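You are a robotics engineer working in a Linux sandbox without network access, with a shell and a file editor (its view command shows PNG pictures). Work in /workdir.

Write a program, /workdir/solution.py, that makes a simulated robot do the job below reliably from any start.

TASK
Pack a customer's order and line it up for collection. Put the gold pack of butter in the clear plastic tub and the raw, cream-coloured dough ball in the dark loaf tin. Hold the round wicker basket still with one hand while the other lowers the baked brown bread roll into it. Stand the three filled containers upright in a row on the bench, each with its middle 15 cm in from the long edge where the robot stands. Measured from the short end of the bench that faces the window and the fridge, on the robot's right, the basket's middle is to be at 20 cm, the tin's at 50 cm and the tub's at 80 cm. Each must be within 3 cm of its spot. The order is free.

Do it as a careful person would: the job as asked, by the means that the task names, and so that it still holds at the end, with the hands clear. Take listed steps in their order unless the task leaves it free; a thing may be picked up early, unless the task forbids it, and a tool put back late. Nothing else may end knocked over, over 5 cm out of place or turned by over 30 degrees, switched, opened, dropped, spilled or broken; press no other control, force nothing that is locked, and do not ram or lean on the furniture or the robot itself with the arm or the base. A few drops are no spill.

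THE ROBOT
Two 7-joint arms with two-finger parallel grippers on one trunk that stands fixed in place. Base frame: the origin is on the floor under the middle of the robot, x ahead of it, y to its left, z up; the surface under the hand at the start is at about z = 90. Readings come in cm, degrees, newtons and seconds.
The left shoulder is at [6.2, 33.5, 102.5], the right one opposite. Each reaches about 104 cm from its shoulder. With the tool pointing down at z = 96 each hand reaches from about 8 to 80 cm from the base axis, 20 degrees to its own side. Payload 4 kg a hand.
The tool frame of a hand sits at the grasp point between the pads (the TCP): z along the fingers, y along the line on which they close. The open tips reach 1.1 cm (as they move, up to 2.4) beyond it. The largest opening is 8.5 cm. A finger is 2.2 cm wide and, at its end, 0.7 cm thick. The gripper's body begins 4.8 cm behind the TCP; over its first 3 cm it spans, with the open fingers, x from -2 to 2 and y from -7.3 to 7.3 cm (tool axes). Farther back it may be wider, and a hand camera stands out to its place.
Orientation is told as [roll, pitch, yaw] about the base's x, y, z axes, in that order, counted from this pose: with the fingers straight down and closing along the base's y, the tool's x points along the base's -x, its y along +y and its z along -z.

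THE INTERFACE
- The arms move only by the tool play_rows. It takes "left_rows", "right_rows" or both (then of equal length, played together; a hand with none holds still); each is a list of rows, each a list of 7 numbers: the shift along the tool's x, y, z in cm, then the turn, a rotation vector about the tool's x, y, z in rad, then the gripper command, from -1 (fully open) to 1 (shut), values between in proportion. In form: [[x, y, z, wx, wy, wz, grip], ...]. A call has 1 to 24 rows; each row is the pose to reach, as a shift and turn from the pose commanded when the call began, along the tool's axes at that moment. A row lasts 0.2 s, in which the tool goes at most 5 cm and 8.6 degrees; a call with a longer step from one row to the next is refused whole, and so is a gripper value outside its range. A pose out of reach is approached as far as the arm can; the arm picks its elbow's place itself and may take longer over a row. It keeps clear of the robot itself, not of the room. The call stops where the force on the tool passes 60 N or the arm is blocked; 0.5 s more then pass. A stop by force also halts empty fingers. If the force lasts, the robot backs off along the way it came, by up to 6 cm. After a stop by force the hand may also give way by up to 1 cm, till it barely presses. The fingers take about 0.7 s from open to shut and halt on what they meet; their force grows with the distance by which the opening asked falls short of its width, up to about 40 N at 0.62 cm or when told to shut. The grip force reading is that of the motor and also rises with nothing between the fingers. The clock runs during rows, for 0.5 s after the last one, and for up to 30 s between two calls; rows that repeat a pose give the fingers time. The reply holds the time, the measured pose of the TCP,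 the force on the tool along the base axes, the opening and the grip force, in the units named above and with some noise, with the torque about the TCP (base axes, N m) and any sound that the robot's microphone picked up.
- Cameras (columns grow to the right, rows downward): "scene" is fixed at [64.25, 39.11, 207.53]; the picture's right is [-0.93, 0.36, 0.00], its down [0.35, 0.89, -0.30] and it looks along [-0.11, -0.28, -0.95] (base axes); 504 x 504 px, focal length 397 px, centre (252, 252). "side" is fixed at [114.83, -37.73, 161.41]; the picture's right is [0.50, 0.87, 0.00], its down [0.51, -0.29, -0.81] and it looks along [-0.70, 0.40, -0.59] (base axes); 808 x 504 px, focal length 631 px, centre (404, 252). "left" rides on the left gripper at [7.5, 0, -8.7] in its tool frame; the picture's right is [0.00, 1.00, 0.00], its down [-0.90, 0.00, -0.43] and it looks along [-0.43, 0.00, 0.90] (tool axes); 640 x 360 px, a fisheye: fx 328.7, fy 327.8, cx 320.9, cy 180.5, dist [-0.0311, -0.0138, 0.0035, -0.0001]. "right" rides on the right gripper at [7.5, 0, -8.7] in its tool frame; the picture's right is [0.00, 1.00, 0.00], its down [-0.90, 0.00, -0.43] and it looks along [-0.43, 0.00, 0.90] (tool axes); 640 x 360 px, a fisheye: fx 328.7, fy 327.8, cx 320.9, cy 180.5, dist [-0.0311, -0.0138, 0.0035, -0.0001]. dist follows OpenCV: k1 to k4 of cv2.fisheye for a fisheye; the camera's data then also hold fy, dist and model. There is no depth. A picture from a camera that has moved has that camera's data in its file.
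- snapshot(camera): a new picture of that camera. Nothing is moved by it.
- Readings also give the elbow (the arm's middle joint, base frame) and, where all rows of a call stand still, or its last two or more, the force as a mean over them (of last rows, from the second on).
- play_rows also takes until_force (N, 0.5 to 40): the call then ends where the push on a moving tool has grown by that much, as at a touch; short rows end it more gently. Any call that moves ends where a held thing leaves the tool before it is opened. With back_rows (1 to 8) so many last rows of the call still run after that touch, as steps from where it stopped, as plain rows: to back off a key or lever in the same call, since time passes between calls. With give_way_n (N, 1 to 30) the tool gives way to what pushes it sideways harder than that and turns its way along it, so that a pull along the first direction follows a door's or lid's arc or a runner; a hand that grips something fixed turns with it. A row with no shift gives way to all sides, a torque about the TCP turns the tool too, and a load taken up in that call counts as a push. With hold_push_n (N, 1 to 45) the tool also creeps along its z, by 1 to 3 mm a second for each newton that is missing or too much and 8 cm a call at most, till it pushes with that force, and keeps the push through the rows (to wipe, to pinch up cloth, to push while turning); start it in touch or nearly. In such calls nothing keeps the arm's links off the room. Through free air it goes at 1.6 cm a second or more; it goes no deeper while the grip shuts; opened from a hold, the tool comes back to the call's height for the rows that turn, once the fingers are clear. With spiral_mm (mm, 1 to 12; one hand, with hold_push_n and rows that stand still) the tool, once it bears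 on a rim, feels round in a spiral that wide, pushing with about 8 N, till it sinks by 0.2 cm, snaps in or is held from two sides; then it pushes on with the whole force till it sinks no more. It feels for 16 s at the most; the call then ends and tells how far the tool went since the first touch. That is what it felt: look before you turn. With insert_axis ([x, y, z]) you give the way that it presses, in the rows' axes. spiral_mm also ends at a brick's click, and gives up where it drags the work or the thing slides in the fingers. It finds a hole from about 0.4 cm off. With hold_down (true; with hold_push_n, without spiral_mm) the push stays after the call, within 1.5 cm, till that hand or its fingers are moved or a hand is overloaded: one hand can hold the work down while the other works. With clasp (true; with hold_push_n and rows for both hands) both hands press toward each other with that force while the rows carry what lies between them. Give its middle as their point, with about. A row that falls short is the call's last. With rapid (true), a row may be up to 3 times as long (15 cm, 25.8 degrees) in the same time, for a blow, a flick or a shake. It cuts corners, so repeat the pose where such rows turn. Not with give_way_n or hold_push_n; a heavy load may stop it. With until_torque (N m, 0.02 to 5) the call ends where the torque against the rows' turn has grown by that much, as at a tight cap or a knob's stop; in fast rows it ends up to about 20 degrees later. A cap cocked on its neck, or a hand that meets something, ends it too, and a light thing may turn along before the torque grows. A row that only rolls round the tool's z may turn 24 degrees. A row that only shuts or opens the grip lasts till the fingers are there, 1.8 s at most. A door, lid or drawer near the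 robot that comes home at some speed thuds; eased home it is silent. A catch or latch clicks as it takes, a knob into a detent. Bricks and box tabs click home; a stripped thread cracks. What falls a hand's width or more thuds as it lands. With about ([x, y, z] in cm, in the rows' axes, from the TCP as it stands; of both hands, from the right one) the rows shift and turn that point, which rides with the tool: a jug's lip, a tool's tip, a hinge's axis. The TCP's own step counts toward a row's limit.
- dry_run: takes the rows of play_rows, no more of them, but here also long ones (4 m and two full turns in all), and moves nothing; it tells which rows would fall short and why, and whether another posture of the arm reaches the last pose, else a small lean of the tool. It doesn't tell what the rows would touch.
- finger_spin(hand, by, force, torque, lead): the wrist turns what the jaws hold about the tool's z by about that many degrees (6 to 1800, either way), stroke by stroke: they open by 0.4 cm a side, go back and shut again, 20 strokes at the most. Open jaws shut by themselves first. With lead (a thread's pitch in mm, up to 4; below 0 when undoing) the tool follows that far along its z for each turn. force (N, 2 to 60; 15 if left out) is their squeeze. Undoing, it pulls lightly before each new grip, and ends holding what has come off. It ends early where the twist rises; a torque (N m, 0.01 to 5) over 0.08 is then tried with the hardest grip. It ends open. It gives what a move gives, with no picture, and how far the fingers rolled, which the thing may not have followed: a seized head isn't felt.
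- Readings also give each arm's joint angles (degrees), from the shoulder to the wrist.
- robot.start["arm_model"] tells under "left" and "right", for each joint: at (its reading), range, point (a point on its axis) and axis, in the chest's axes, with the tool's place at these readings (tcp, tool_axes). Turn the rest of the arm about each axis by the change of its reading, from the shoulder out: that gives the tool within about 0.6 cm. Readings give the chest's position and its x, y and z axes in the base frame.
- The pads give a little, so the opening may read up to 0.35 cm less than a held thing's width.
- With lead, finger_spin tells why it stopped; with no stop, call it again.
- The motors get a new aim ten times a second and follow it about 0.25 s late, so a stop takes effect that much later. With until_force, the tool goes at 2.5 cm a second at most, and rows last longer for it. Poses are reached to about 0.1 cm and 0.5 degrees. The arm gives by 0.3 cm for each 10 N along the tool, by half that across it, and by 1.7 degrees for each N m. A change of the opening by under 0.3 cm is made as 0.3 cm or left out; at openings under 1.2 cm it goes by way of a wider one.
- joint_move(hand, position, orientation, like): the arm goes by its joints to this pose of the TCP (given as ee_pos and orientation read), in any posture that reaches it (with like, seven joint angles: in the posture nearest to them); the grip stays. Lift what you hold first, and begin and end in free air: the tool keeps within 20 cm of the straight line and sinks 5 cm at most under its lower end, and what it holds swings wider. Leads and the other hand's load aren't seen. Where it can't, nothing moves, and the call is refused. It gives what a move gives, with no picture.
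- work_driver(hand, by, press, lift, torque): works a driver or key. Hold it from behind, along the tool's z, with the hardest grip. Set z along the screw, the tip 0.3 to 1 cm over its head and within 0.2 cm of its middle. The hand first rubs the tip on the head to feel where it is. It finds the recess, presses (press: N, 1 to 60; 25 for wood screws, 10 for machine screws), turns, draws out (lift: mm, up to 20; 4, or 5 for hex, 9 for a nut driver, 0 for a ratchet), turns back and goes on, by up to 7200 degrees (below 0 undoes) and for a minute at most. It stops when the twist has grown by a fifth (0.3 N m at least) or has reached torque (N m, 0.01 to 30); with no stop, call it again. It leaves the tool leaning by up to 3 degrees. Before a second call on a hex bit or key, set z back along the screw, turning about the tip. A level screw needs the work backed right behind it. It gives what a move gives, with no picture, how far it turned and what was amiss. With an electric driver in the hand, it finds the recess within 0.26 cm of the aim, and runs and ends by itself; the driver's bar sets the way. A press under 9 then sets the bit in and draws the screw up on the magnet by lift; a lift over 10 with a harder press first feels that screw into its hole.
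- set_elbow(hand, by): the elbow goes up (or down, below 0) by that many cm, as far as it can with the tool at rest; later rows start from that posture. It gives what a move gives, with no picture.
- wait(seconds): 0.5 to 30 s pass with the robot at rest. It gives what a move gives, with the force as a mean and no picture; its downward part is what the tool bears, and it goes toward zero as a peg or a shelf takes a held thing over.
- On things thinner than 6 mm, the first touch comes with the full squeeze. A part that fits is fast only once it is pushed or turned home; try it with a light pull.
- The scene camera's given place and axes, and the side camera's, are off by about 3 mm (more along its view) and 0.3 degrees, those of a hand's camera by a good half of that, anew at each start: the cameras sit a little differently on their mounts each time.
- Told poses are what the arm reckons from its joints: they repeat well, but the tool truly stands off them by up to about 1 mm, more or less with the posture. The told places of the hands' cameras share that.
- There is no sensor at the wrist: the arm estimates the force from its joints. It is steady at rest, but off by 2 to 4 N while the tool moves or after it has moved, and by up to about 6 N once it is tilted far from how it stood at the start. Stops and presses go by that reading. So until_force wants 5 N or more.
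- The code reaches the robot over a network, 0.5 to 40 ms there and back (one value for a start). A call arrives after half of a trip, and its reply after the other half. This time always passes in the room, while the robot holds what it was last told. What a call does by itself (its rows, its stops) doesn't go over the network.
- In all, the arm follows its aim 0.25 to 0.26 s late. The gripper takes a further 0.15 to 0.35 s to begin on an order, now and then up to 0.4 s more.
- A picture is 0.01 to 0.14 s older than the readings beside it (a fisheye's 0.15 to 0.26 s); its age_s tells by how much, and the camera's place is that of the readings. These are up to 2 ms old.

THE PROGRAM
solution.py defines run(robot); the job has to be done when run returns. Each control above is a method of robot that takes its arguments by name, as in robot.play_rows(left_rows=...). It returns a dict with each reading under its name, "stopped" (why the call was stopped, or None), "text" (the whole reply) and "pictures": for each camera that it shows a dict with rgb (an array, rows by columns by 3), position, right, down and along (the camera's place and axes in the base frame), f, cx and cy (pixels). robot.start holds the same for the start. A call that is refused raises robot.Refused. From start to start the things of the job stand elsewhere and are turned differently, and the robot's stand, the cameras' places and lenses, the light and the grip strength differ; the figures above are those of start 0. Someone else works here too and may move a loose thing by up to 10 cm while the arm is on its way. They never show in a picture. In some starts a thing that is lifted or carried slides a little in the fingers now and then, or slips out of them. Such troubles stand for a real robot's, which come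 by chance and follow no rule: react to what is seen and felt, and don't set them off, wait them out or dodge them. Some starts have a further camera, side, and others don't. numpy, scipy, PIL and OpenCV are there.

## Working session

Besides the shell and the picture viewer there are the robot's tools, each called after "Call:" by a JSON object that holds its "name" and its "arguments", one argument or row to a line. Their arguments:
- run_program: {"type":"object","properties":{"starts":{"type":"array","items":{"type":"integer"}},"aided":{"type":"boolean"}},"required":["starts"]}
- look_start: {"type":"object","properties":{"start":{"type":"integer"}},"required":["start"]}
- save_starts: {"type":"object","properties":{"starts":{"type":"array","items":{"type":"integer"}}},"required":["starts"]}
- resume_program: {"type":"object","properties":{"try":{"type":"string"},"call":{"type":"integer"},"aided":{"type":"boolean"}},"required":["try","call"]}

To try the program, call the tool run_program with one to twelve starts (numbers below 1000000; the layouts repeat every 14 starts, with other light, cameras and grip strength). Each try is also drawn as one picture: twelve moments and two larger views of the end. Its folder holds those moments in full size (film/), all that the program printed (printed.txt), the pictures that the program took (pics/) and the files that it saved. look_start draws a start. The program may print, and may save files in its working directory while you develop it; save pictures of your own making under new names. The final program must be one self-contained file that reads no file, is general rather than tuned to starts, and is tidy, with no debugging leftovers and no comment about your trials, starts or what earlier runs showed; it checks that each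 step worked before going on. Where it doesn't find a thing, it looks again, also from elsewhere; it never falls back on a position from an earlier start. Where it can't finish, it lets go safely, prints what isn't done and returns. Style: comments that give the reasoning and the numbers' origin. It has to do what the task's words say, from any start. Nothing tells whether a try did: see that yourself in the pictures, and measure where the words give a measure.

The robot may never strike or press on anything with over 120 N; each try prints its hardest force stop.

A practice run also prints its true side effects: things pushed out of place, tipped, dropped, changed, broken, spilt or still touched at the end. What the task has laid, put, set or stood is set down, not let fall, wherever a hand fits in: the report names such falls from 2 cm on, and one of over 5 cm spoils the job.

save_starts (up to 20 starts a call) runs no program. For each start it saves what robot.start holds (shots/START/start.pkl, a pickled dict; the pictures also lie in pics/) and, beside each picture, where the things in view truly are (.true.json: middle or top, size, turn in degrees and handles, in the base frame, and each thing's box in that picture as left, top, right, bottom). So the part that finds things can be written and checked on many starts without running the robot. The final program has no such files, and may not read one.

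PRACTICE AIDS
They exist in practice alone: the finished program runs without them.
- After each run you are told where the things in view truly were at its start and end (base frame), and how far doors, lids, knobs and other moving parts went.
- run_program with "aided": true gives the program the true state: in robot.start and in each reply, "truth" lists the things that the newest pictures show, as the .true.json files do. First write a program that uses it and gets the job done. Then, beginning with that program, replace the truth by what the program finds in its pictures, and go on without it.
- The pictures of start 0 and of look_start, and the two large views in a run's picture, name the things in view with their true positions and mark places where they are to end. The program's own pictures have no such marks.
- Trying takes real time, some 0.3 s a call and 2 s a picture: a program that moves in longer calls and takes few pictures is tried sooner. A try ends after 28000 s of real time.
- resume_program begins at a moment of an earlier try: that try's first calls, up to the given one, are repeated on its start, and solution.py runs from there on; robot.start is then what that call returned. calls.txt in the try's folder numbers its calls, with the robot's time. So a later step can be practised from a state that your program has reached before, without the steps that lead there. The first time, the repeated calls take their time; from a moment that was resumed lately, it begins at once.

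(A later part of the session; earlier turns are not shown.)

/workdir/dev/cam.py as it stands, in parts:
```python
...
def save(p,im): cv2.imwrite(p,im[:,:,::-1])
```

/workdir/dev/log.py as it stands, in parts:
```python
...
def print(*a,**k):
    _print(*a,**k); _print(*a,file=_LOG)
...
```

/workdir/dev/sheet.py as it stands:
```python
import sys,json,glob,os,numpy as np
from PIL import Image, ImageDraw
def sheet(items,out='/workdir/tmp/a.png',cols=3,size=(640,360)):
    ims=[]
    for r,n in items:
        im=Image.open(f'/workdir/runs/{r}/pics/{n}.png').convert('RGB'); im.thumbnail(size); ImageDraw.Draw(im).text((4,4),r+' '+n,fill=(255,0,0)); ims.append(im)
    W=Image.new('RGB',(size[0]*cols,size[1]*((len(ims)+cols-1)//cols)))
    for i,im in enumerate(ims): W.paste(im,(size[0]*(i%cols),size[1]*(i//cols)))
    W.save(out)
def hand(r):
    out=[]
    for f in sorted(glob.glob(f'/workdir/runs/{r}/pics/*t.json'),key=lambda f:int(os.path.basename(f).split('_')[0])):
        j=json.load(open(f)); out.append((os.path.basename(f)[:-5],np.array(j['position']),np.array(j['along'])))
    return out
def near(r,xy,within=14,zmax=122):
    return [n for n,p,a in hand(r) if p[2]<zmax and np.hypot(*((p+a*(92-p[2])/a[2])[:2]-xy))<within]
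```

Call:
{"name": "run_program", "arguments": {
  "starts": [140,141,142,143,144,145,146,147,148,149,150,151]
}}

```text
start 140: the program ran to its end; ended at 375 s after 265 calls; force stops 0; side effects: none; picture: runs/033_start140/film.png
truly, at the start (base frame, cm): butter pack middle [47.1, 59.6, 92.0], turned 167.0 degrees; dough tub middle [63.3, 31.8, 95.0], turned -91.0 degrees; bench top top [91.0, 53.0, 90.0], turned 180.0 degrees; dough ball middle [73.2, -7.9, 92.1]; loaf tin middle [52.5, -2.7, 93.5], turned 180.0 degrees; proving basket middle [57.0, -23.0, 93.2], turned 180.0 degrees; bread roll middle [39.7, -31.1, 92.3]
truly, at the end (base frame, cm): butter pack middle [40.4, 29.5, 92.4], turned 176.0 degrees; dough tub middle [40.3, 29.4, 95.0], turned -90.0 degrees; bench top top [91.0, 53.0, 90.0], turned 180.0 degrees; dough ball middle [40.8, -0.3, 92.7]; loaf tin middle [40.6, -0.3, 93.5], turned 180.0 degrees; proving basket middle [40.0, -30.3, 93.2], turned -179.0 degrees; bread roll middle [40.1, -30.3, 92.9]; bowl scraper middle [45.0, 49.7, 90.2], turned 180.0 degrees
truly, parts that move: kitchen scale tare button slides from 0 (shut) to 2 (open) mm: -0 at the start, -0 to -0 on the way, -0 at the end
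Trying anew: the tub stands otherwise than was planned for.

start 141: the program ran to its end; ended at 348 s after 247 calls; force stops 0; side effects: none; picture: runs/033_start141/film.png
truly, at the start (base frame, cm): butter pack middle [42.6, 50.6, 92.0], turned 84.0 degrees; dough tub middle [62.5, 22.4, 95.0], turned 106.0 degrees; bench top top [91.0, 43.0, 90.0], turned -180.0 degrees; dough ball middle [73.2, -17.9, 92.1]; loaf tin middle [46.9, -9.8, 93.5], turned -180.0 degrees; proving basket middle [55.3, -33.4, 93.2], turned 91.0 degrees; bread roll middle [36.6, -34.2, 92.3]; bowl scraper middle [45.0, 39.7, 90.2], turned -180.0 degrees
truly, at the end (base frame, cm): butter pack middle [40.1, 19.7, 92.4], turned -1.0 degrees; dough tub middle [40.0, 19.5, 95.0], turned 90.0 degrees; bench top top [91.0, 43.0, 90.0], turned -180.0 degrees; dough ball middle [40.0, -10.6, 92.7]; loaf tin middle [40.0, -10.7, 93.5], turned -180.0 degrees; proving basket middle [39.9, -40.3, 93.2], turned 93.0 degrees; bread roll middle [39.7, -40.6, 92.9]; bowl scraper middle [45.0, 39.7, 90.2], turned -180.0 degrees
truly, parts that move: kitchen scale tare button slides from 0 (shut) to 2 (open) mm: -0 at the start, -0 to -0 on the way, -0 at the end

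start 142: the program ran to its end; ended at 522 s after 364 calls; force stops 0; side effects: none; picture: runs/033_start142/film.png
truly, at the start (base frame, cm): butter pack middle [53.2, 34.6, 92.0], turned -170.0 degrees; dough tub middle [65.3, 16.6, 95.0], turned 78.0 degrees; dough ball middle [83.2, -12.9, 92.1]; loaf tin middle [57.0, -2.0, 93.5], turned -180.0 degrees; proving basket middle [60.9, -30.7, 93.2], turned -166.0 degrees; bread roll middle [42.1, -31.1, 92.3]
truly, at the end (base frame, cm): butter pack middle [49.5, 24.8, 92.4], turned -179.0 degrees; dough tub middle [49.7, 24.8, 95.0], turned 90.0 degrees; dough ball middle [49.6, -5.4, 92.7]; loaf tin middle [49.9, -5.4, 93.5], turned 180.0 degrees; proving basket middle [50.1, -35.8, 93.2], turned -173.0 degrees; bread roll middle [50.5, -35.8, 92.9]; bowl scraper middle [55.0, 44.7, 90.2], turned -180.0 degrees
Trying anew: the basket stands otherwise than was planned for.
Trying anew: there is no room to take the dough as planned.
Trying anew: there is no room to take the dough as planned.
Trying anew: stopped in row 5 (left hand): the held thing left the tool; the commanded pose is now the measured one.

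start 143: the program ran to its end; ended at 335 s after 241 calls; force stops 0; side effects: none; picture: runs/033_start143/film.png
truly, at the start (base frame, cm): butter pack middle [42.2, 19.0, 92.0], turned 111.0 degrees; dough tub middle [64.5, 31.5, 95.0], turned -92.0 degrees; bench top top [96.0, 48.0, 90.0], turned 180.0 degrees; dough ball middle [78.2, -12.9, 92.1]; loaf tin middle [52.0, -2.9, 93.5], turned 180.0 degrees; proving basket middle [61.0, -20.4, 93.2], turned -4.0 degrees; bread roll middle [37.7, -34.2, 92.3]
truly, at the end (base frame, cm): butter pack middle [45.0, 24.4, 92.4], turned 179.0 degrees; dough tub middle [44.9, 24.2, 95.0], turned -90.0 degrees; bench top top [96.0, 48.0, 90.0], turned 180.0 degrees; dough ball middle [45.2, -5.6, 92.7]; loaf tin middle [45.2, -5.6, 93.5], turned -180.0 degrees; proving basket middle [45.3, -35.3, 93.2], turned -1.0 degrees; bread roll middle [45.4, -35.5, 92.9]; bowl scraper middle [50.0, 44.7, 90.2], turned 180.0 degrees

start 144: the program ran to its end; ended at 348 s after 259 calls; force stops 0; side effects: none; picture: runs/033_start144/film.png
truly, at the start (base frame, cm): butter pack middle [45.4, 35.1, 92.0], turned 135.0 degrees; dough tub middle [66.2, 26.2, 95.0], turned -4.0 degrees; bench top top [96.0, 48.0, 90.0], turned 180.0 degrees; dough ball middle [78.2, -12.9, 92.1]; loaf tin middle [54.8, -1.1, 93.5], turned 180.0 degrees; proving basket middle [57.4, -25.2, 93.2], turned 166.0 degrees; bread roll middle [36.1, -39.9, 92.3]
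truly, at the end (base frame, cm): butter pack middle [44.7, 23.4, 92.4], turned 86.0 degrees; dough tub middle [44.6, 23.5, 95.0], turned 0.0 degrees; bench top top [96.0, 48.0, 90.0], turned 180.0 degrees; dough ball middle [44.5, -6.8, 92.7]; loaf tin middle [44.7, -6.6, 93.5], turned 180.0 degrees; proving basket middle [44.6, -36.7, 93.2], turned 161.0 degrees; bread roll middle [45.2, -36.3, 92.9]; bowl scraper middle [50.0, 44.7, 90.2], turned 180.0 degrees
Trying anew: the tin stands otherwise than was planned for.

start 145: the program ran to its end; ended at 400 s after 276 calls; force stops 0; side effects: none; picture: runs/033_start145/film.png
truly, at the start (base frame, cm): butter pack middle [46.0, 49.4, 92.0], turned -6.0 degrees; dough tub middle [70.4, 24.5, 95.0], turned 67.0 degrees; dough ball middle [83.2, -17.9, 92.1]; loaf tin middle [53.7, -0.3, 93.5], turned 180.0 degrees; proving basket middle [62.3, -31.4, 93.2], turned -164.0 degrees; bread roll middle [40.0, -46.6, 92.3]
truly, at the end (base frame, cm): butter pack middle [50.3, 19.8, 92.4], turned 1.0 degrees; dough tub middle [50.3, 19.8, 95.0], turned 90.0 degrees; dough ball middle [50.2, -10.3, 92.7]; loaf tin middle [50.3, -10.3, 93.5], turned 180.0 degrees; proving basket middle [50.2, -40.7, 93.2], turned -169.0 degrees; bread roll middle [50.4, -40.8, 92.9]; bowl scraper middle [55.0, 39.7, 90.2], turned 180.0 degrees
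truly, parts that move: kitchen scale tare button slides from 0 (shut) to 2 (open) mm: -0 at the start, -0 to -0 on the way, -0 at the end
Trying anew: the fingers didn't close on the butter.

start 146: the program ran to its end; ended at 392 s after 271 calls; force stops 0; side effects: none; picture: runs/033_start146/film.png
truly, at the start (base frame, cm): butter pack middle [43.1, 29.0, 92.0], turned 138.0 degrees; dough tub middle [67.0, 22.0, 95.0], turned 180.0 degrees; dough ball middle [78.2, -12.9, 92.1]; loaf tin middle [56.0, -7.5, 93.5], turned 180.0 degrees; proving basket middle [64.6, -39.0, 93.2], turned 74.0 degrees; bread roll middle [37.1, -41.1, 92.3]
truly, at the end (base frame, cm): butter pack middle [45.0, 23.8, 92.4], turned 90.0 degrees; dough tub middle [45.1, 23.7, 95.0], turned -180.0 degrees; bench top top [96.0, 48.0, 90.0], turned 180.0 degrees; dough ball middle [45.2, -6.1, 92.7]; loaf tin middle [45.2, -6.1, 93.5], turned -180.0 degrees; proving basket middle [45.0, -35.8, 93.2], turned 76.0 degrees; bread roll middle [44.6, -35.8, 92.9]; bowl scraper middle [50.0, 44.7, 90.2], turned 180.0 degrees
Trying anew: the basket stands otherwise than was planned for.

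start 147: the program ran to its end; ended at 411 s after 298 calls; force stops 0; side effects: none; picture: runs/033_start147/film.png
truly, at the start (base frame, cm): butter pack middle [55.4, 11.1, 92.0], turned 161.0 degrees; dough tub middle [72.0, 17.0, 95.0], turned 180.0 degrees; bench top top [101.0, 43.0, 90.0], turned 180.0 degrees; dough ball middle [83.2, -17.9, 92.1]; loaf tin middle [57.9, -13.4, 93.5], turned 180.0 degrees; proving basket middle [67.4, -44.3, 93.2], turned 22.0 degrees; bread roll middle [41.3, -28.2, 92.3]
truly, at the end (base frame, cm): butter pack middle [50.0, 19.3, 92.4], turned -88.0 degrees; dough tub middle [50.0, 19.4, 95.0], turned -180.0 degrees; bench top top [101.0, 43.0, 90.0], turned 180.0 degrees; dough ball middle [49.6, -10.8, 92.8]; loaf tin middle [49.9, -10.7, 93.5], turned 180.0 degrees; proving basket middle [50.1, -40.9, 93.2], turned 18.0 degrees; bread roll middle [49.9, -40.6, 92.9]; bowl scraper middle [55.0, 39.7, 90.2], turned 180.0 degrees
Trying anew: the right hand doesn't get to its pose.

start 148: the program ran to its end; ended at 371 s after 256 calls; force stops 0; side effects: none; picture: runs/033_start148/film.png
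truly, at the start (base frame, cm): butter pack middle [64.1, 34.6, 92.0], turned 179.0 degrees; dough tub middle [62.0, 22.0, 95.0], turned 180.0 degrees; bench top top [91.0, 48.0, 90.0], turned 180.0 degrees; dough ball middle [73.2, -12.9, 92.1]; loaf tin middle [44.7, 0.8, 93.5], turned 180.0 degrees; proving basket middle [55.2, -18.0, 93.2], turned -165.0 degrees; bread roll middle [37.0, -24.6, 92.3]; bowl scraper middle [45.0, 44.7, 90.2], turned 180.0 degrees; ramekin middle [58.0, 69.0, 92.3], turned 180.0 degrees; kitchen scale tare button middle [53.9, 84.5, 91.9], slid to -0.0 (shut 0.0, open 0.2)
truly, at the end (base frame, cm): butter pack middle [40.1, 24.2, 92.4], turned 87.0 degrees; dough tub middle [40.2, 24.3, 95.0], turned 180.0 degrees; bench top top [91.0, 48.0, 90.0], turned 180.0 degrees; dough ball middle [40.3, -5.4, 92.7]; loaf tin middle [40.2, -5.4, 93.5], turned 180.0 degrees; proving basket middle [40.1, -35.0, 93.2], turned -157.0 degrees; bread roll middle [40.0, -35.7, 92.9]; bowl scraper middle [45.0, 44.7, 90.2], turned 180.0 degrees
truly, parts that move: kitchen scale tare button slides from 0 (shut) to 2 (open) mm: -0 at the start, -0 to -0 on the way, -0 at the end

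start 149: the program ran to its end; ended at 398 s after 273 calls; force stops 0; side effects: none; picture: runs/033_start149/film.png
truly, at the start (base frame, cm): butter pack middle [63.5, 41.4, 92.0], turned 144.0 degrees; dough tub middle [67.2, 23.1, 95.0], turned -99.0 degrees; bench top top [96.0, 43.0, 90.0], turned 180.0 degrees; dough ball middle [78.2, -17.9, 92.1]; loaf tin middle [56.8, -7.2, 93.5], turned 180.0 degrees; proving basket middle [61.1, -28.1, 93.2], turned 90.0 degrees; bread roll middle [40.3, -32.3, 92.3]; bowl scraper middle [50.0, 39.7, 90.2], turned 180.0 degrees; ramekin middle [63.0, 64.0, 92.3], turned 180.0 degrees; kitchen scale tare button middle [58.9, 79.5, 91.9], slid to -0.0 (shut 0.0, open 0.2)
truly, at the end (base frame, cm): butter pack middle [45.1, 19.6, 92.4], turned 178.0 degrees; dough tub middle [45.1, 19.6, 95.0], turned -90.0 degrees; bench top top [96.0, 43.0, 90.0], turned 180.0 degrees; dough ball middle [44.9, -11.1, 93.4]; loaf tin middle [45.0, -10.7, 93.5], turned 180.0 degrees; proving basket middle [44.9, -40.0, 93.2], turned 96.0 degrees; bread roll middle [45.2, -40.5, 92.9]; bowl scraper middle [50.0, 39.7, 90.2], turned 180.0 degrees
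truly, parts that move: kitchen scale tare button slides from 0 (shut) to 2 (open) mm: -0 at the start, -0 to -0 on the way, -0 at the end
Trying anew: stopped in row 5 (right hand): the held thing left the tool; the commanded pose is now the measured one.

start 150: the program ran to its end; ended at 335 s after 245 calls; force stops 0; side effects: none; picture: runs/033_start150/film.png
truly, at the start (base frame, cm): butter pack middle [30.6, 15.9, 92.0], turned -123.0 degrees; dough tub middle [63.8, 30.4, 95.0], turned -44.0 degrees; bench top top [91.0, 48.0, 90.0], turned 180.0 degrees; dough ball middle [73.2, -12.9, 92.1]; loaf tin middle [48.0, -7.2, 93.5], turned 180.0 degrees; proving basket middle [57.0, -28.0, 93.2], turned 180.0 degrees; bread roll middle [36.1, -32.4, 92.3]; bowl scraper middle [45.0, 44.7, 90.2], turned 180.0 degrees
truly, at the end (base frame, cm): butter pack middle [40.0, 24.3, 92.4], turned -89.0 degrees; dough tub middle [39.9, 24.3, 95.0], turned 1.0 degrees; bench top top [91.0, 48.0, 90.0], turned 180.0 degrees; dough ball middle [40.1, -5.8, 92.7]; loaf tin middle [40.0, -5.9, 93.5], turned 180.0 degrees; proving basket middle [40.4, -35.5, 93.2], turned -176.0 degrees; bread roll middle [40.5, -35.8, 92.9]; bowl scraper middle [45.0, 44.7, 90.2], turned 180.0 degrees

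start 151: the program ran to its end; ended at 361 s after 250 calls; force stops 0; side effects: none; picture: runs/033_start151/film.png
truly, at the start (base frame, cm): butter pack middle [30.8, 17.4, 92.0], turned 68.0 degrees; dough tub middle [66.3, 30.5, 95.0], turned 130.0 degrees; bench top top [91.0, 48.0, 90.0], turned 180.0 degrees; dough ball middle [73.2, -12.9, 92.1]; loaf tin middle [51.0, -6.4, 93.5], turned 180.0 degrees; proving basket middle [54.9, -27.9, 93.2], turned 107.0 degrees; bread roll middle [32.2, -26.2, 92.3]; bowl scraper middle [45.0, 44.7, 90.2], turned 180.0 degrees
truly, at the end (base frame, cm): butter pack middle [39.5, 24.4, 92.4], turned 0.0 degrees; dough tub middle [39.6, 24.3, 95.0], turned 90.0 degrees; bench top top [91.0, 48.0, 90.0], turned 180.0 degrees; dough ball middle [40.1, -5.7, 92.7]; loaf tin middle [39.8, -5.9, 93.5], turned 180.0 degrees; proving basket middle [39.8, -35.9, 93.2], turned 104.0 degrees; bread roll middle [40.2, -36.0, 92.9]; bowl scraper middle [45.0, 44.7, 90.2], turned 180.0 degrees
```

```bash
cd /workdir; cat tmp/meas.py; ls runs/033_start149 runs/033_start149/film | head -40; head -5 runs/033_start149/calls.txt
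```

```text
import numpy as np
# start: dough start xy, tub, tin, basket, butter, dough, roll (end)
D={93:((78.2,-17.9),(45.1,19.2),(45.2,-10.8),(44.2,-40.6),(45.0,19.2,92.4),(45.3,-10.8,92.6),(44.4,-40.9,92.9)),
94:((73.2,-12.9),(39.7,24.0),(40.0,-6.1),(39.4,-35.9),(39.7,24.1,92.4),(40.2,-6.0,92.7),(39.5,-36.0,92.9)),
95:((73.2,-12.9),(39.8,24.4),(39.7,-5.9),(39.4,-36.0),(39.8,24.4,92.4),(39.8,-5.7,92.7),(39.8,-36.1,92.9)),
96:((73.2,-7.9),(39.6,28.7),(40.0,-0.9),(40.1,-31.6),(39.5,28.9,92.4),(39.8,-0.8,92.7),(40.5,-31.4,92.9)),
97:((78.2,-12.9),(45.0,24.1),(44.7,-6.1),(44.4,-35.7),(45.1,24.0,92.4),(44.5,-6.2,92.7),(44.0,-36.0,92.9)),
98:((73.2,-7.9),(40.0,29.5),(40.1,-0.4),(40.3,-30.8),(40.1,29.3,92.4),(40.3,-0.3,92.7),(40.5,-30.8,92.9)),
99:((73.2,-17.9),(39.8,19.3),(39.8,-10.8),(39.2,-40.6),(39.9,19.3,92.4),(39.6,-10.6,92.7),(39.2,-40.8,92.9)),
100:((83.2,-12.9),(50.2,23.8),(50.0,-6.3),(50.1,-36.2),(50.3,23.8,92.4),(50.0,-6.3,92.7),(50.2,-36.6,92.9)),
101:((78.2,-12.9),(45.0,24.0),(44.9,-5.6),(45.4,-36.0),(45.0,24.1,92.4),(45.1,-5.6,92.7),(45.8,-35.7,92.9)),
102:((78.2,-12.9),(45.0,24.3),(45.0,-5.9),(44.7,-35.9),(45.1,24.3,92.4),(44.6,-6.0,92.7),(45.1,-35.5,92.9)),
103:((83.2,-17.9),(50.0,19.7),(50.2,-10.6),(50.0,-40.4),(50.0,19.6,92.4),(50.2,-10.5,92.7),(49.9,-40.9,92.9)),
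104:((78.2,-12.9),(44.6,24.0),(45.1,-6.0),(45.2,-35.9),(44.7,24.0,92.4),(45.0,-5.9,92.7),(44.9,-35.8,92.9))}
for s,(d,tub,tin,bas,bu,do,ro) in D.items():
    g=lambda dy:np.array([d[0]-33.2,d[1]+dy])
    n=lambda a,b:np.hypot(*(np.array(a[:2])-b[:2]))
    print(s,"spot err tub %.1f tin %.1f basket %.1f"%(n(tub,g(36.9)),n(tin,g(6.9)),n(bas,g(-23.1))),
      "| content off-centre %.1f %.1f %.1f"%(n(bu,np.array(tub)),n(do,np.array(tin)),n(ro,np.array(bas))))
runs/033_start149:
calls.txt
film
film.png
pics
printed.txt
solution.py

runs/033_start149/film:
00_0s.png
01_48s.png
02_78s.png
03_120s.png
04_153s.png
05_200s.png
06_233s.png
07_301s.png
08_323s.png
09_341s.png
10_372s.png
11_398s.png
1 5.4 s play_rows
2 10.7 s play_rows
3 12.1 s play_rows
4 13.1 s wait
5 13.1 s snapshot
```

View /workdir/runs/033_start149/film.png

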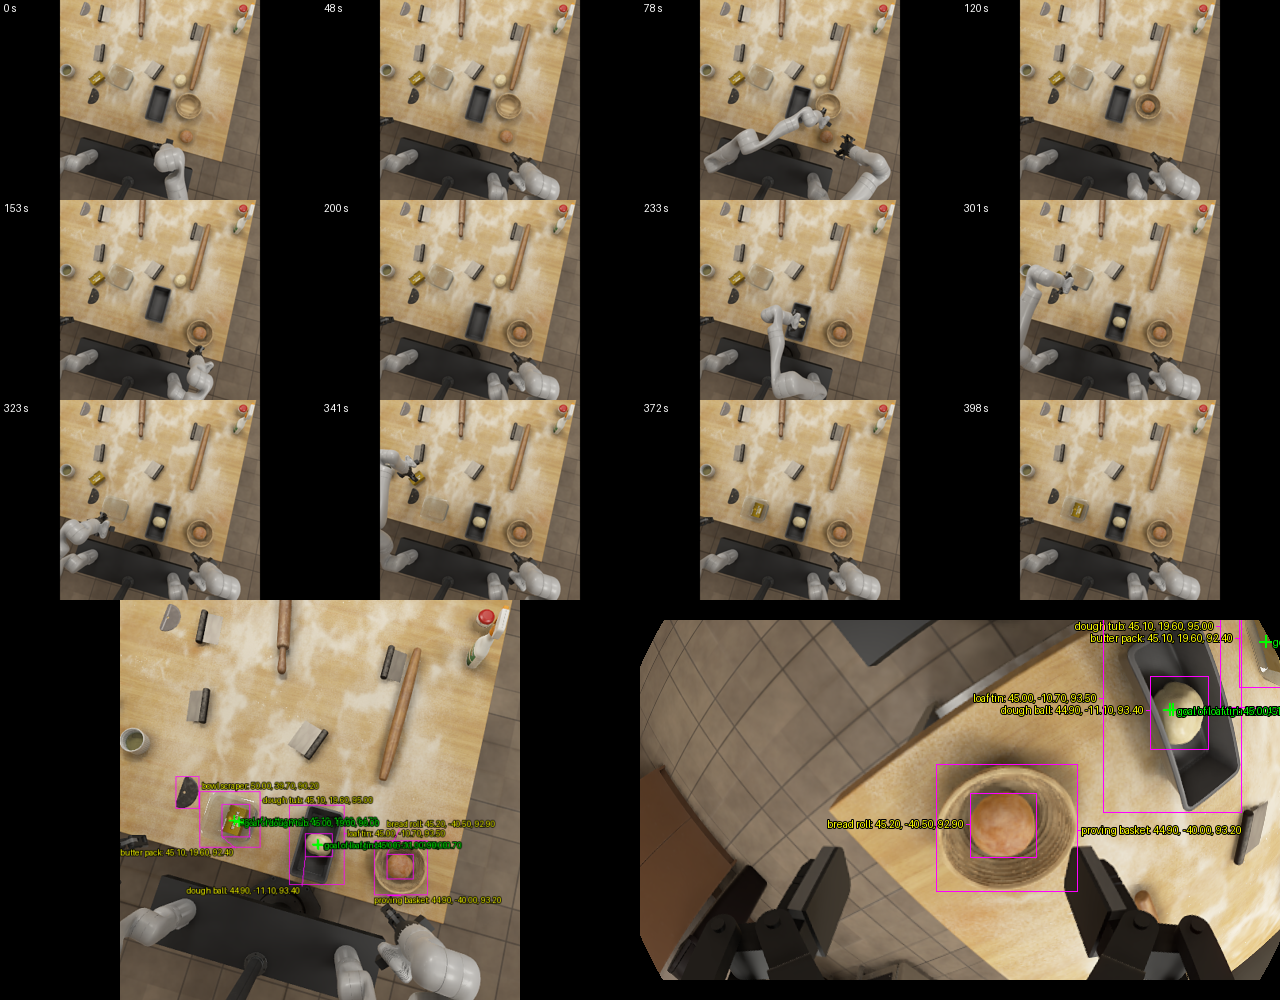

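```bash
cd /workdir/dev; cat > fin.py <<'E'
import sys,glob,os
from PIL import Image, ImageDraw
runs=sys.argv[1:]; W=Image.new('RGB',(4*420,((len(runs)+3)//4)*420))
for i,r in enumerate(runs):
    f=sorted(glob.glob('/workdir/runs/%s/film/*.png'%r))[-1]; im=Image.open(f).convert('RGB'); im.thumbnail((420,420)); ImageDraw.Draw(im).text((4,4),r,fill=(255,0,0)); W.paste(im,(420*(i%4),420*(i//4)))
W.save('/workdir/tmp/a.png')
E
python3 fin.py $(cd ../runs; ls -d 033_*); cd ..; for r in 142 145 147 149; do echo == $r; grep -v -E "snapshot|wait" runs/033_start$r/calls.txt | grep -v "play_rows$" | head; done; ls runs/033_start145/pics | tr '\n' ' '
```

```text
== 142
60 82.9 s set_elbow
== 145
41 56.2 s set_elbow
162 256.6 s joint_move
== 147
66 88.7 s set_elbow
== 149
40 62.1 s set_elbow
000_left.json 000_left.png 000_right.json 000_right.png 000_scene.json 000_scene.png 000_side.json 000_side.png 003_left.json 003_left.png 007_left.json 007_left.png 012_right.json 012_right.png 015_right.json 015_right.png 019_scene.json 019_scene.png 020_side.json 020_side.png 021_left.json 021_left.png 022_right.json 022_right.png 027_right.json 027_right.png 032_scene.json 032_scene.png 033_side.json 033_side.png 034_left.json 034_left.png 035_right.json 035_right.png 040_left.json 040_left.png 041_scene.json 041_scene.png 044_left.json 044_left.png 045_scene.json 045_scene.png 056_right.json 056_right.png 057_scene.json 057_scene.png 060_right.json 060_right.png 061_scene.json 061_scene.png 075_right.json 075_right.png 076_scene.json 076_scene.png 086_scene.json 086_scene.png 087_side.json 087_side.png 088_left.json 088_left.png 089_right.json 089_right.png 094_right.json 094_right.png 095_scene.json 095_scene.png 098_right.json 098_right.png 099_scene.json 099_scene.png 112_right.json 112_right.png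 113_scene.json 113_scene.png 118_scene.json 118_scene.png 119_side.json 119_side.png 120_left.json 120_left.png 121_right.json 121_right.png 125_right.json 125_right.png 126_scene.json 126_scene.png 129_right.json 129_right.png 130_scene.json 130_scene.png 142_right.json 142_right.png 143_scene.json 143_scene.png 146_scene.json 146_scene.png 147_side.json 147_side.png 148_left.json 148_left.png 149_right.json 149_right.png 152_right.json 152_right.png 153_scene.json 153_scene.png 157_right.json 157_right.png 158_scene.json 158_scene.png 161_right.json 161_right.png 162_scene.json 162_scene.png 172_right.json 172_right.png 173_scene.json 173_scene.png 180_right.json 180_right.png 181_scene.json 181_scene.png 185_scene.json 185_scene.png 186_side.json 186_side.png 187_left.json 187_left.png 188_right.json 188_right.png 191_left.json 191_left.png 192_scene.json 192_scene.png 195_left.json 195_left.png 196_scene.json 196_scene.png 208_left.json 208_left.png 209_scene.json 209_scene.png 212_scene.json 212_scene.png 213_side.json 213_side.png 214_left.json 214_left.png 215_right.json 215_right.png 218_left.json 218_left.png 219_scene.json 219_scene.png 222_left.json 222_left.png 223_scene.json 223_scene.png 226_left.json 226_left.png 227_scene.json 227_scene.png 238_scene.json 238_scene.png 239_side.json 239_side.png 240_left.json 240_left.png 241_right.json 241_right.png 244_left.json 244_left.png 245_scene.json 245_scene.png 248_left.json 248_left.png 249_scene.json 249_scene.png 252_left.json 252_left.png 253_scene.json 253_scene.png 260_left.json 260_left.png 261_scene.json 261_scene.png 268_left.json 268_left.png 269_scene.json 269_scene.png 272_scene.json 272_scene.png 273_side.json 273_side.png 274_left.json 274_left.png 275_right.json 275_right.png 278_left.json 278_left.png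 281_left.json 281_left.png 285_right.json 285_right.png 288_right.json 288_right.png 292_scene.json 292_scene.png 293_side.json 293_side.png 294_left.json 294_left.png 295_right.json 295_right.png 297_scene.json 297_scene.png 298_side.json 298_side.png 299_left.json 299_left.png 300_right.json 300_right.png 
```

View /workdir/tmp/a.png

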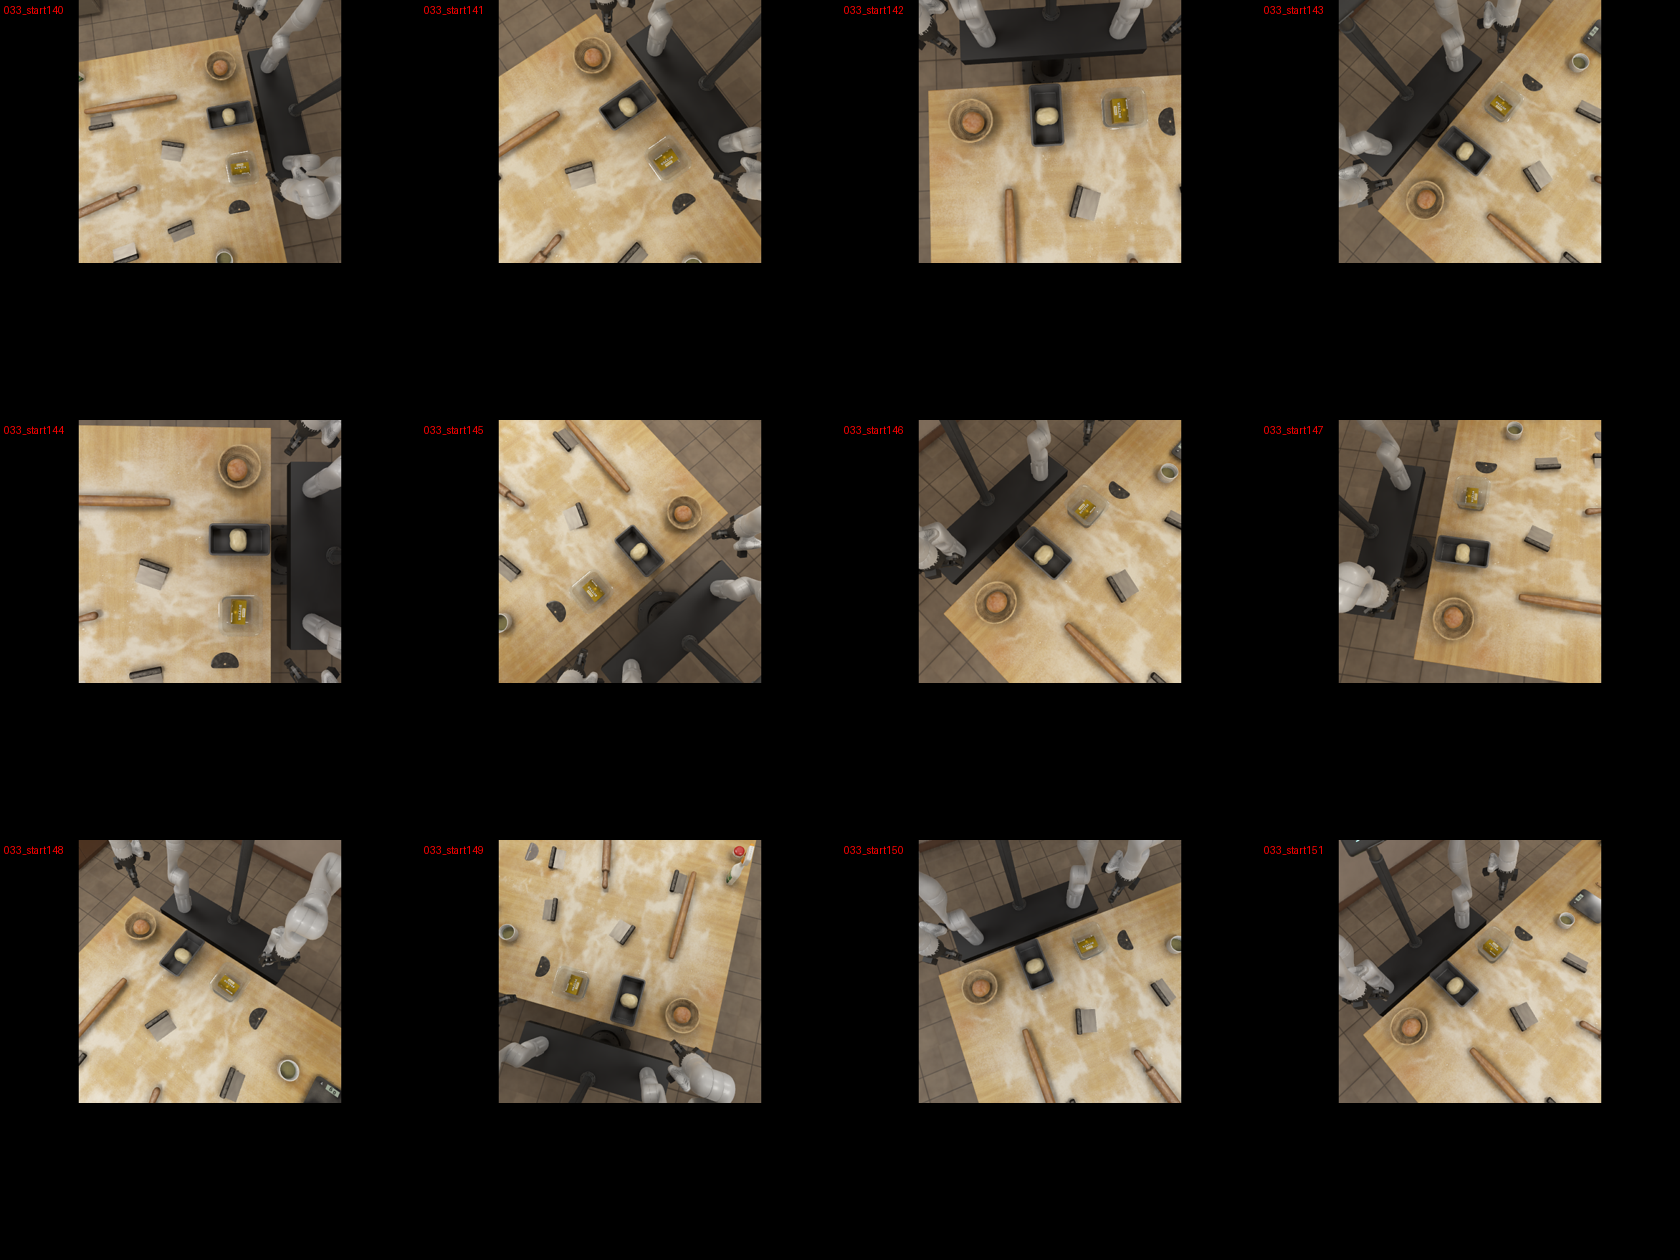

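```bash
cd /workdir/dev; python3 - <<'E'
from sheet import *
sheet([('033_start145',n) for n in ('218_left','222_left','226_left','240_left','248_left','252_left')],cols=3)
for r in ('033_start149','033_start142'):
    print(r,[(n,p.round().tolist()) for n,p,a in hand(r) if p[2]<122])
E
sed -n 215,262p ../runs/033_start145/calls.txt | tr '\n' ';'
```

```text
033_start149 [('029_right', [81.0, -18.0, 121.0]), ('040_left', [47.0, -25.0, 118.0]), ('044_left', [48.0, -27.0, 112.0]), ('055_right', [36.0, -48.0, 111.0]), ('059_right', [37.0, -45.0, 102.0]), ('074_right', [64.0, -44.0, 111.0]), ('092_right', [46.0, -30.0, 117.0]), ('096_right', [47.0, -31.0, 110.0]), ('110_right', [29.0, -43.0, 117.0]), ('123_right', [65.0, -22.0, 116.0]), ('127_right', [64.0, -19.0, 110.0]), ('140_right', [52.0, -25.0, 117.0]), ('152_right', [45.0, -8.0, 117.0]), ('156_right', [76.0, -16.0, 117.0]), ('160_right', [79.0, -18.0, 108.0]), ('169_right', [45.0, -14.0, 113.0]), ('207_right', [48.0, -10.0, 122.0]), ('217_left', [56.0, 17.0, 121.0]), ('221_left', [57.0, 17.0, 114.0]), ('234_left', [35.0, 12.0, 121.0]), ('244_left', [53.0, 19.0, 116.0]), ('248_left', [70.0, 37.0, 116.0]), ('252_left', [70.0, 37.0, 109.0]), ('260_left', [53.0, 19.0, 115.0]), ('268_left', [53.0, 19.0, 116.0])]
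033_start142 [('026_right', [83.0, -13.0, 121.0]), ('039_left', [59.0, -16.0, 118.0]), ('043_left', [62.0, -18.0, 112.0]), ('061_left', [64.0, -13.0, 118.0]), ('065_left', [67.0, -15.0, 112.0]), ('077_right', [30.0, -43.0, 111.0]), ('081_right', [33.0, -41.0, 102.0]), ('095_right', [63.0, -44.0, 111.0]), ('114_right', [55.0, -39.0, 117.0]), ('118_right', [57.0, -39.0, 110.0]), ('131_right', [39.0, -47.0, 117.0]), ('142_right', [64.0, -16.0, 117.0]), ('146_right', [64.0, -14.0, 110.0]), ('159_right', [57.0, -19.0, 117.0]), ('169_right', [49.0, -12.0, 117.0]), ('174_right', [78.0, -10.0, 117.0]), ('186_right', [50.0, -12.0, 117.0]), ('191_right', [77.0, -10.0, 117.0]), ('195_right', [82.0, -13.0, 108.0]), ('233_right', [50.0, -16.0, 117.0]), ('238_right', [74.0, -6.0, 118.0]), ('242_right', [80.0, -11.0, 108.0]), ('250_right', [50.0, -5.0, 113.0]), ('258_right', [50.0, -16.0, 117.0]), ('268_left', [69.0, 16.0, 117.0]), ('272_left', [57.0, 35.0, 116.0]), ('276_left', [59.0, 35.0, 110.0]), ('295_left', [66.0, 16.0, 118.0]), ('299_left', [57.0, 30.0, 117.0]), ('303_left', [59.0, 31.0, 110.0]), ('311_left', [70.0, 16.0, 117.0]), ('319_left', [66.0, 16.0, 118.0]), ('329_left', [54.0, 11.0, 121.0]), ('333_left', [55.0, 11.0, 114.0]), ('345_left', [39.0, 17.0, 121.0]), ('374_left', [52.0, 24.0, 122.0]), ('378_right', [52.0, -3.0, 122.0])]
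215 324.7 s snapshot;216 324.8 s snapshot;217 324.9 s snapshot;218 324.9 s snapshot;219 331.8 s play_rows;220 332.8 s wait;221 332.9 s snapshot;222 332.9 s snapshot;223 335.7 s play_rows;224 336.7 s wait;225 336.8 s snapshot;226 336.8 s snapshot;227 338.5 s play_rows;228 339.5 s wait;229 339.5 s snapshot;230 339.6 s snapshot;231 341.5 s play_rows;232 345.2 s play_rows;233 347.5 s play_rows;234 350.6 s play_rows;235 353.8 s play_rows;236 354.8 s wait;237 354.8 s snapshot;238 354.9 s snapshot;239 356.1 s play_rows;240 361.3 s play_rows;241 363.5 s play_rows;242 365.2 s play_rows;243 366.0 s play_rows;244 367.0 s wait;245 367.0 s snapshot;246 367.1 s snapshot;247 372.2 s play_rows;248 373.3 s wait;249 373.3 s snapshot;250 373.4 s snapshot;251 373.4 s snapshot;252 373.5 s snapshot;253 377.7 s play_rows;254 378.7 s wait;255 378.7 s snapshot;256 382.1 s play_rows;257 383.1 s wait;258 383.1 s snapshot;259 384.8 s play_rows;260 387.5 s play_rows;261 388.6 s wait;262 388.6 s snapshot;
```

View /workdir/tmp/a.png

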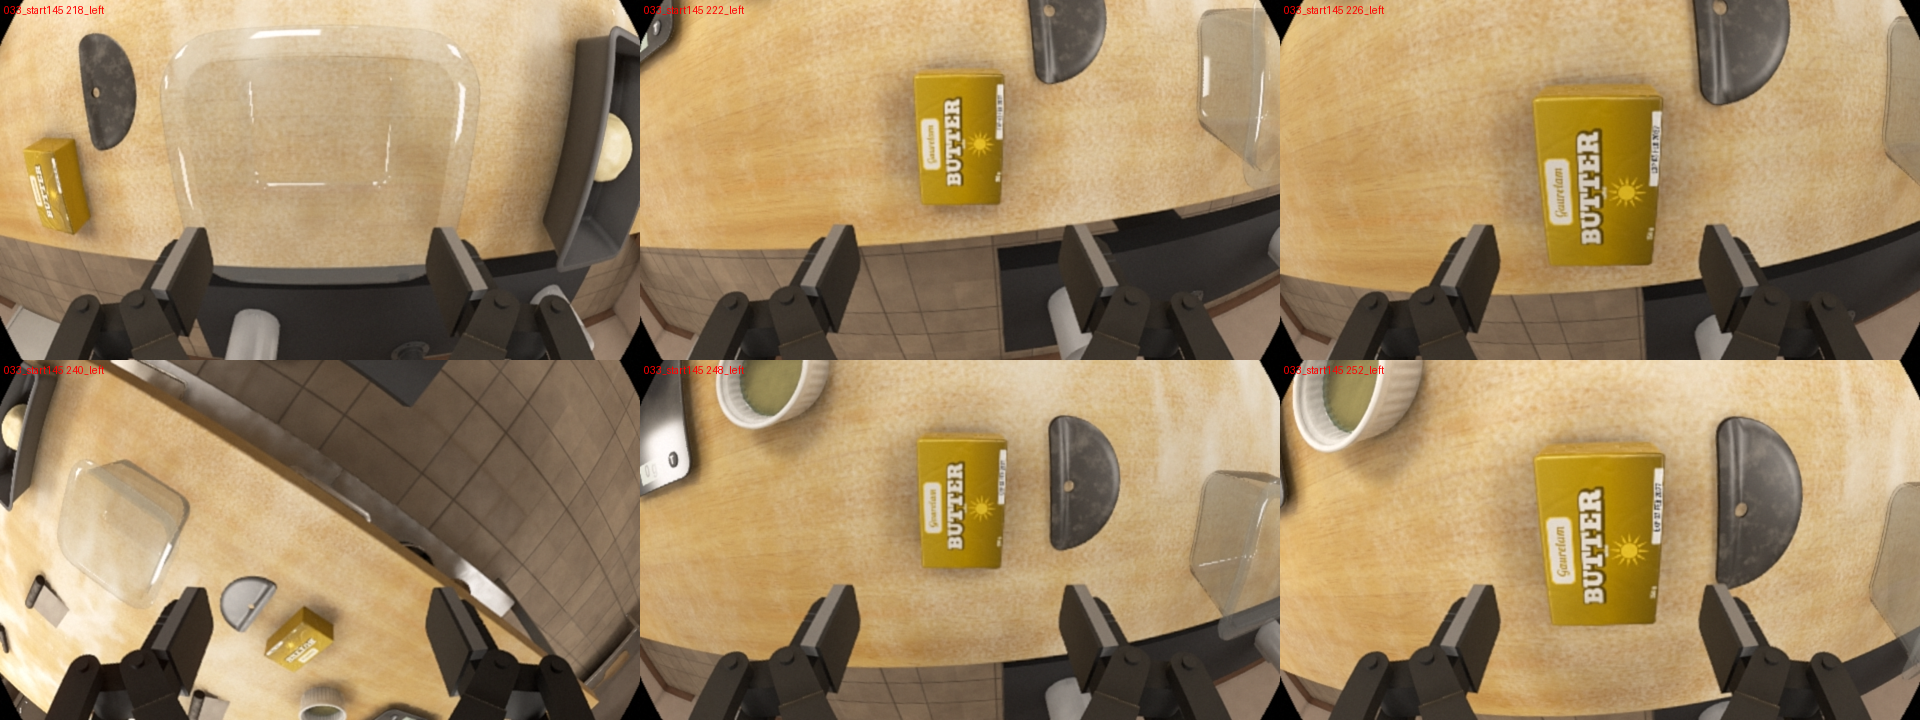

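```bash
cd /workdir/dev; python3 - <<'E'
from sheet import *
sheet([('033_start149',n) for n in ('160_right','169_right','207_right')]+[('033_start142',n) for n in ('250_right','276_left','303_left')],cols=3)
E
sed -n 150,176p ../runs/033_start149/calls.txt | tr '\n' ';'
```

```text
150 236.1 s play_rows;151 237.1 s wait;152 239.1 s play_rows;153 241.4 s play_rows;154 242.9 s play_rows;155 248.3 s play_rows;156 251.7 s play_rows;157 252.8 s wait;158 252.8 s snapshot;159 252.8 s snapshot;160 252.9 s snapshot;161 253.0 s snapshot;162 258.6 s play_rows;163 259.6 s wait;164 259.6 s snapshot;165 262.2 s play_rows;166 263.2 s wait;167 263.3 s snapshot;168 264.8 s play_rows;169 266.8 s play_rows;170 267.8 s wait;171 267.8 s snapshot;172 270.4 s play_rows;173 271.4 s wait;174 271.5 s snapshot;175 273.8 s play_rows;176 274.8 s wait;
```

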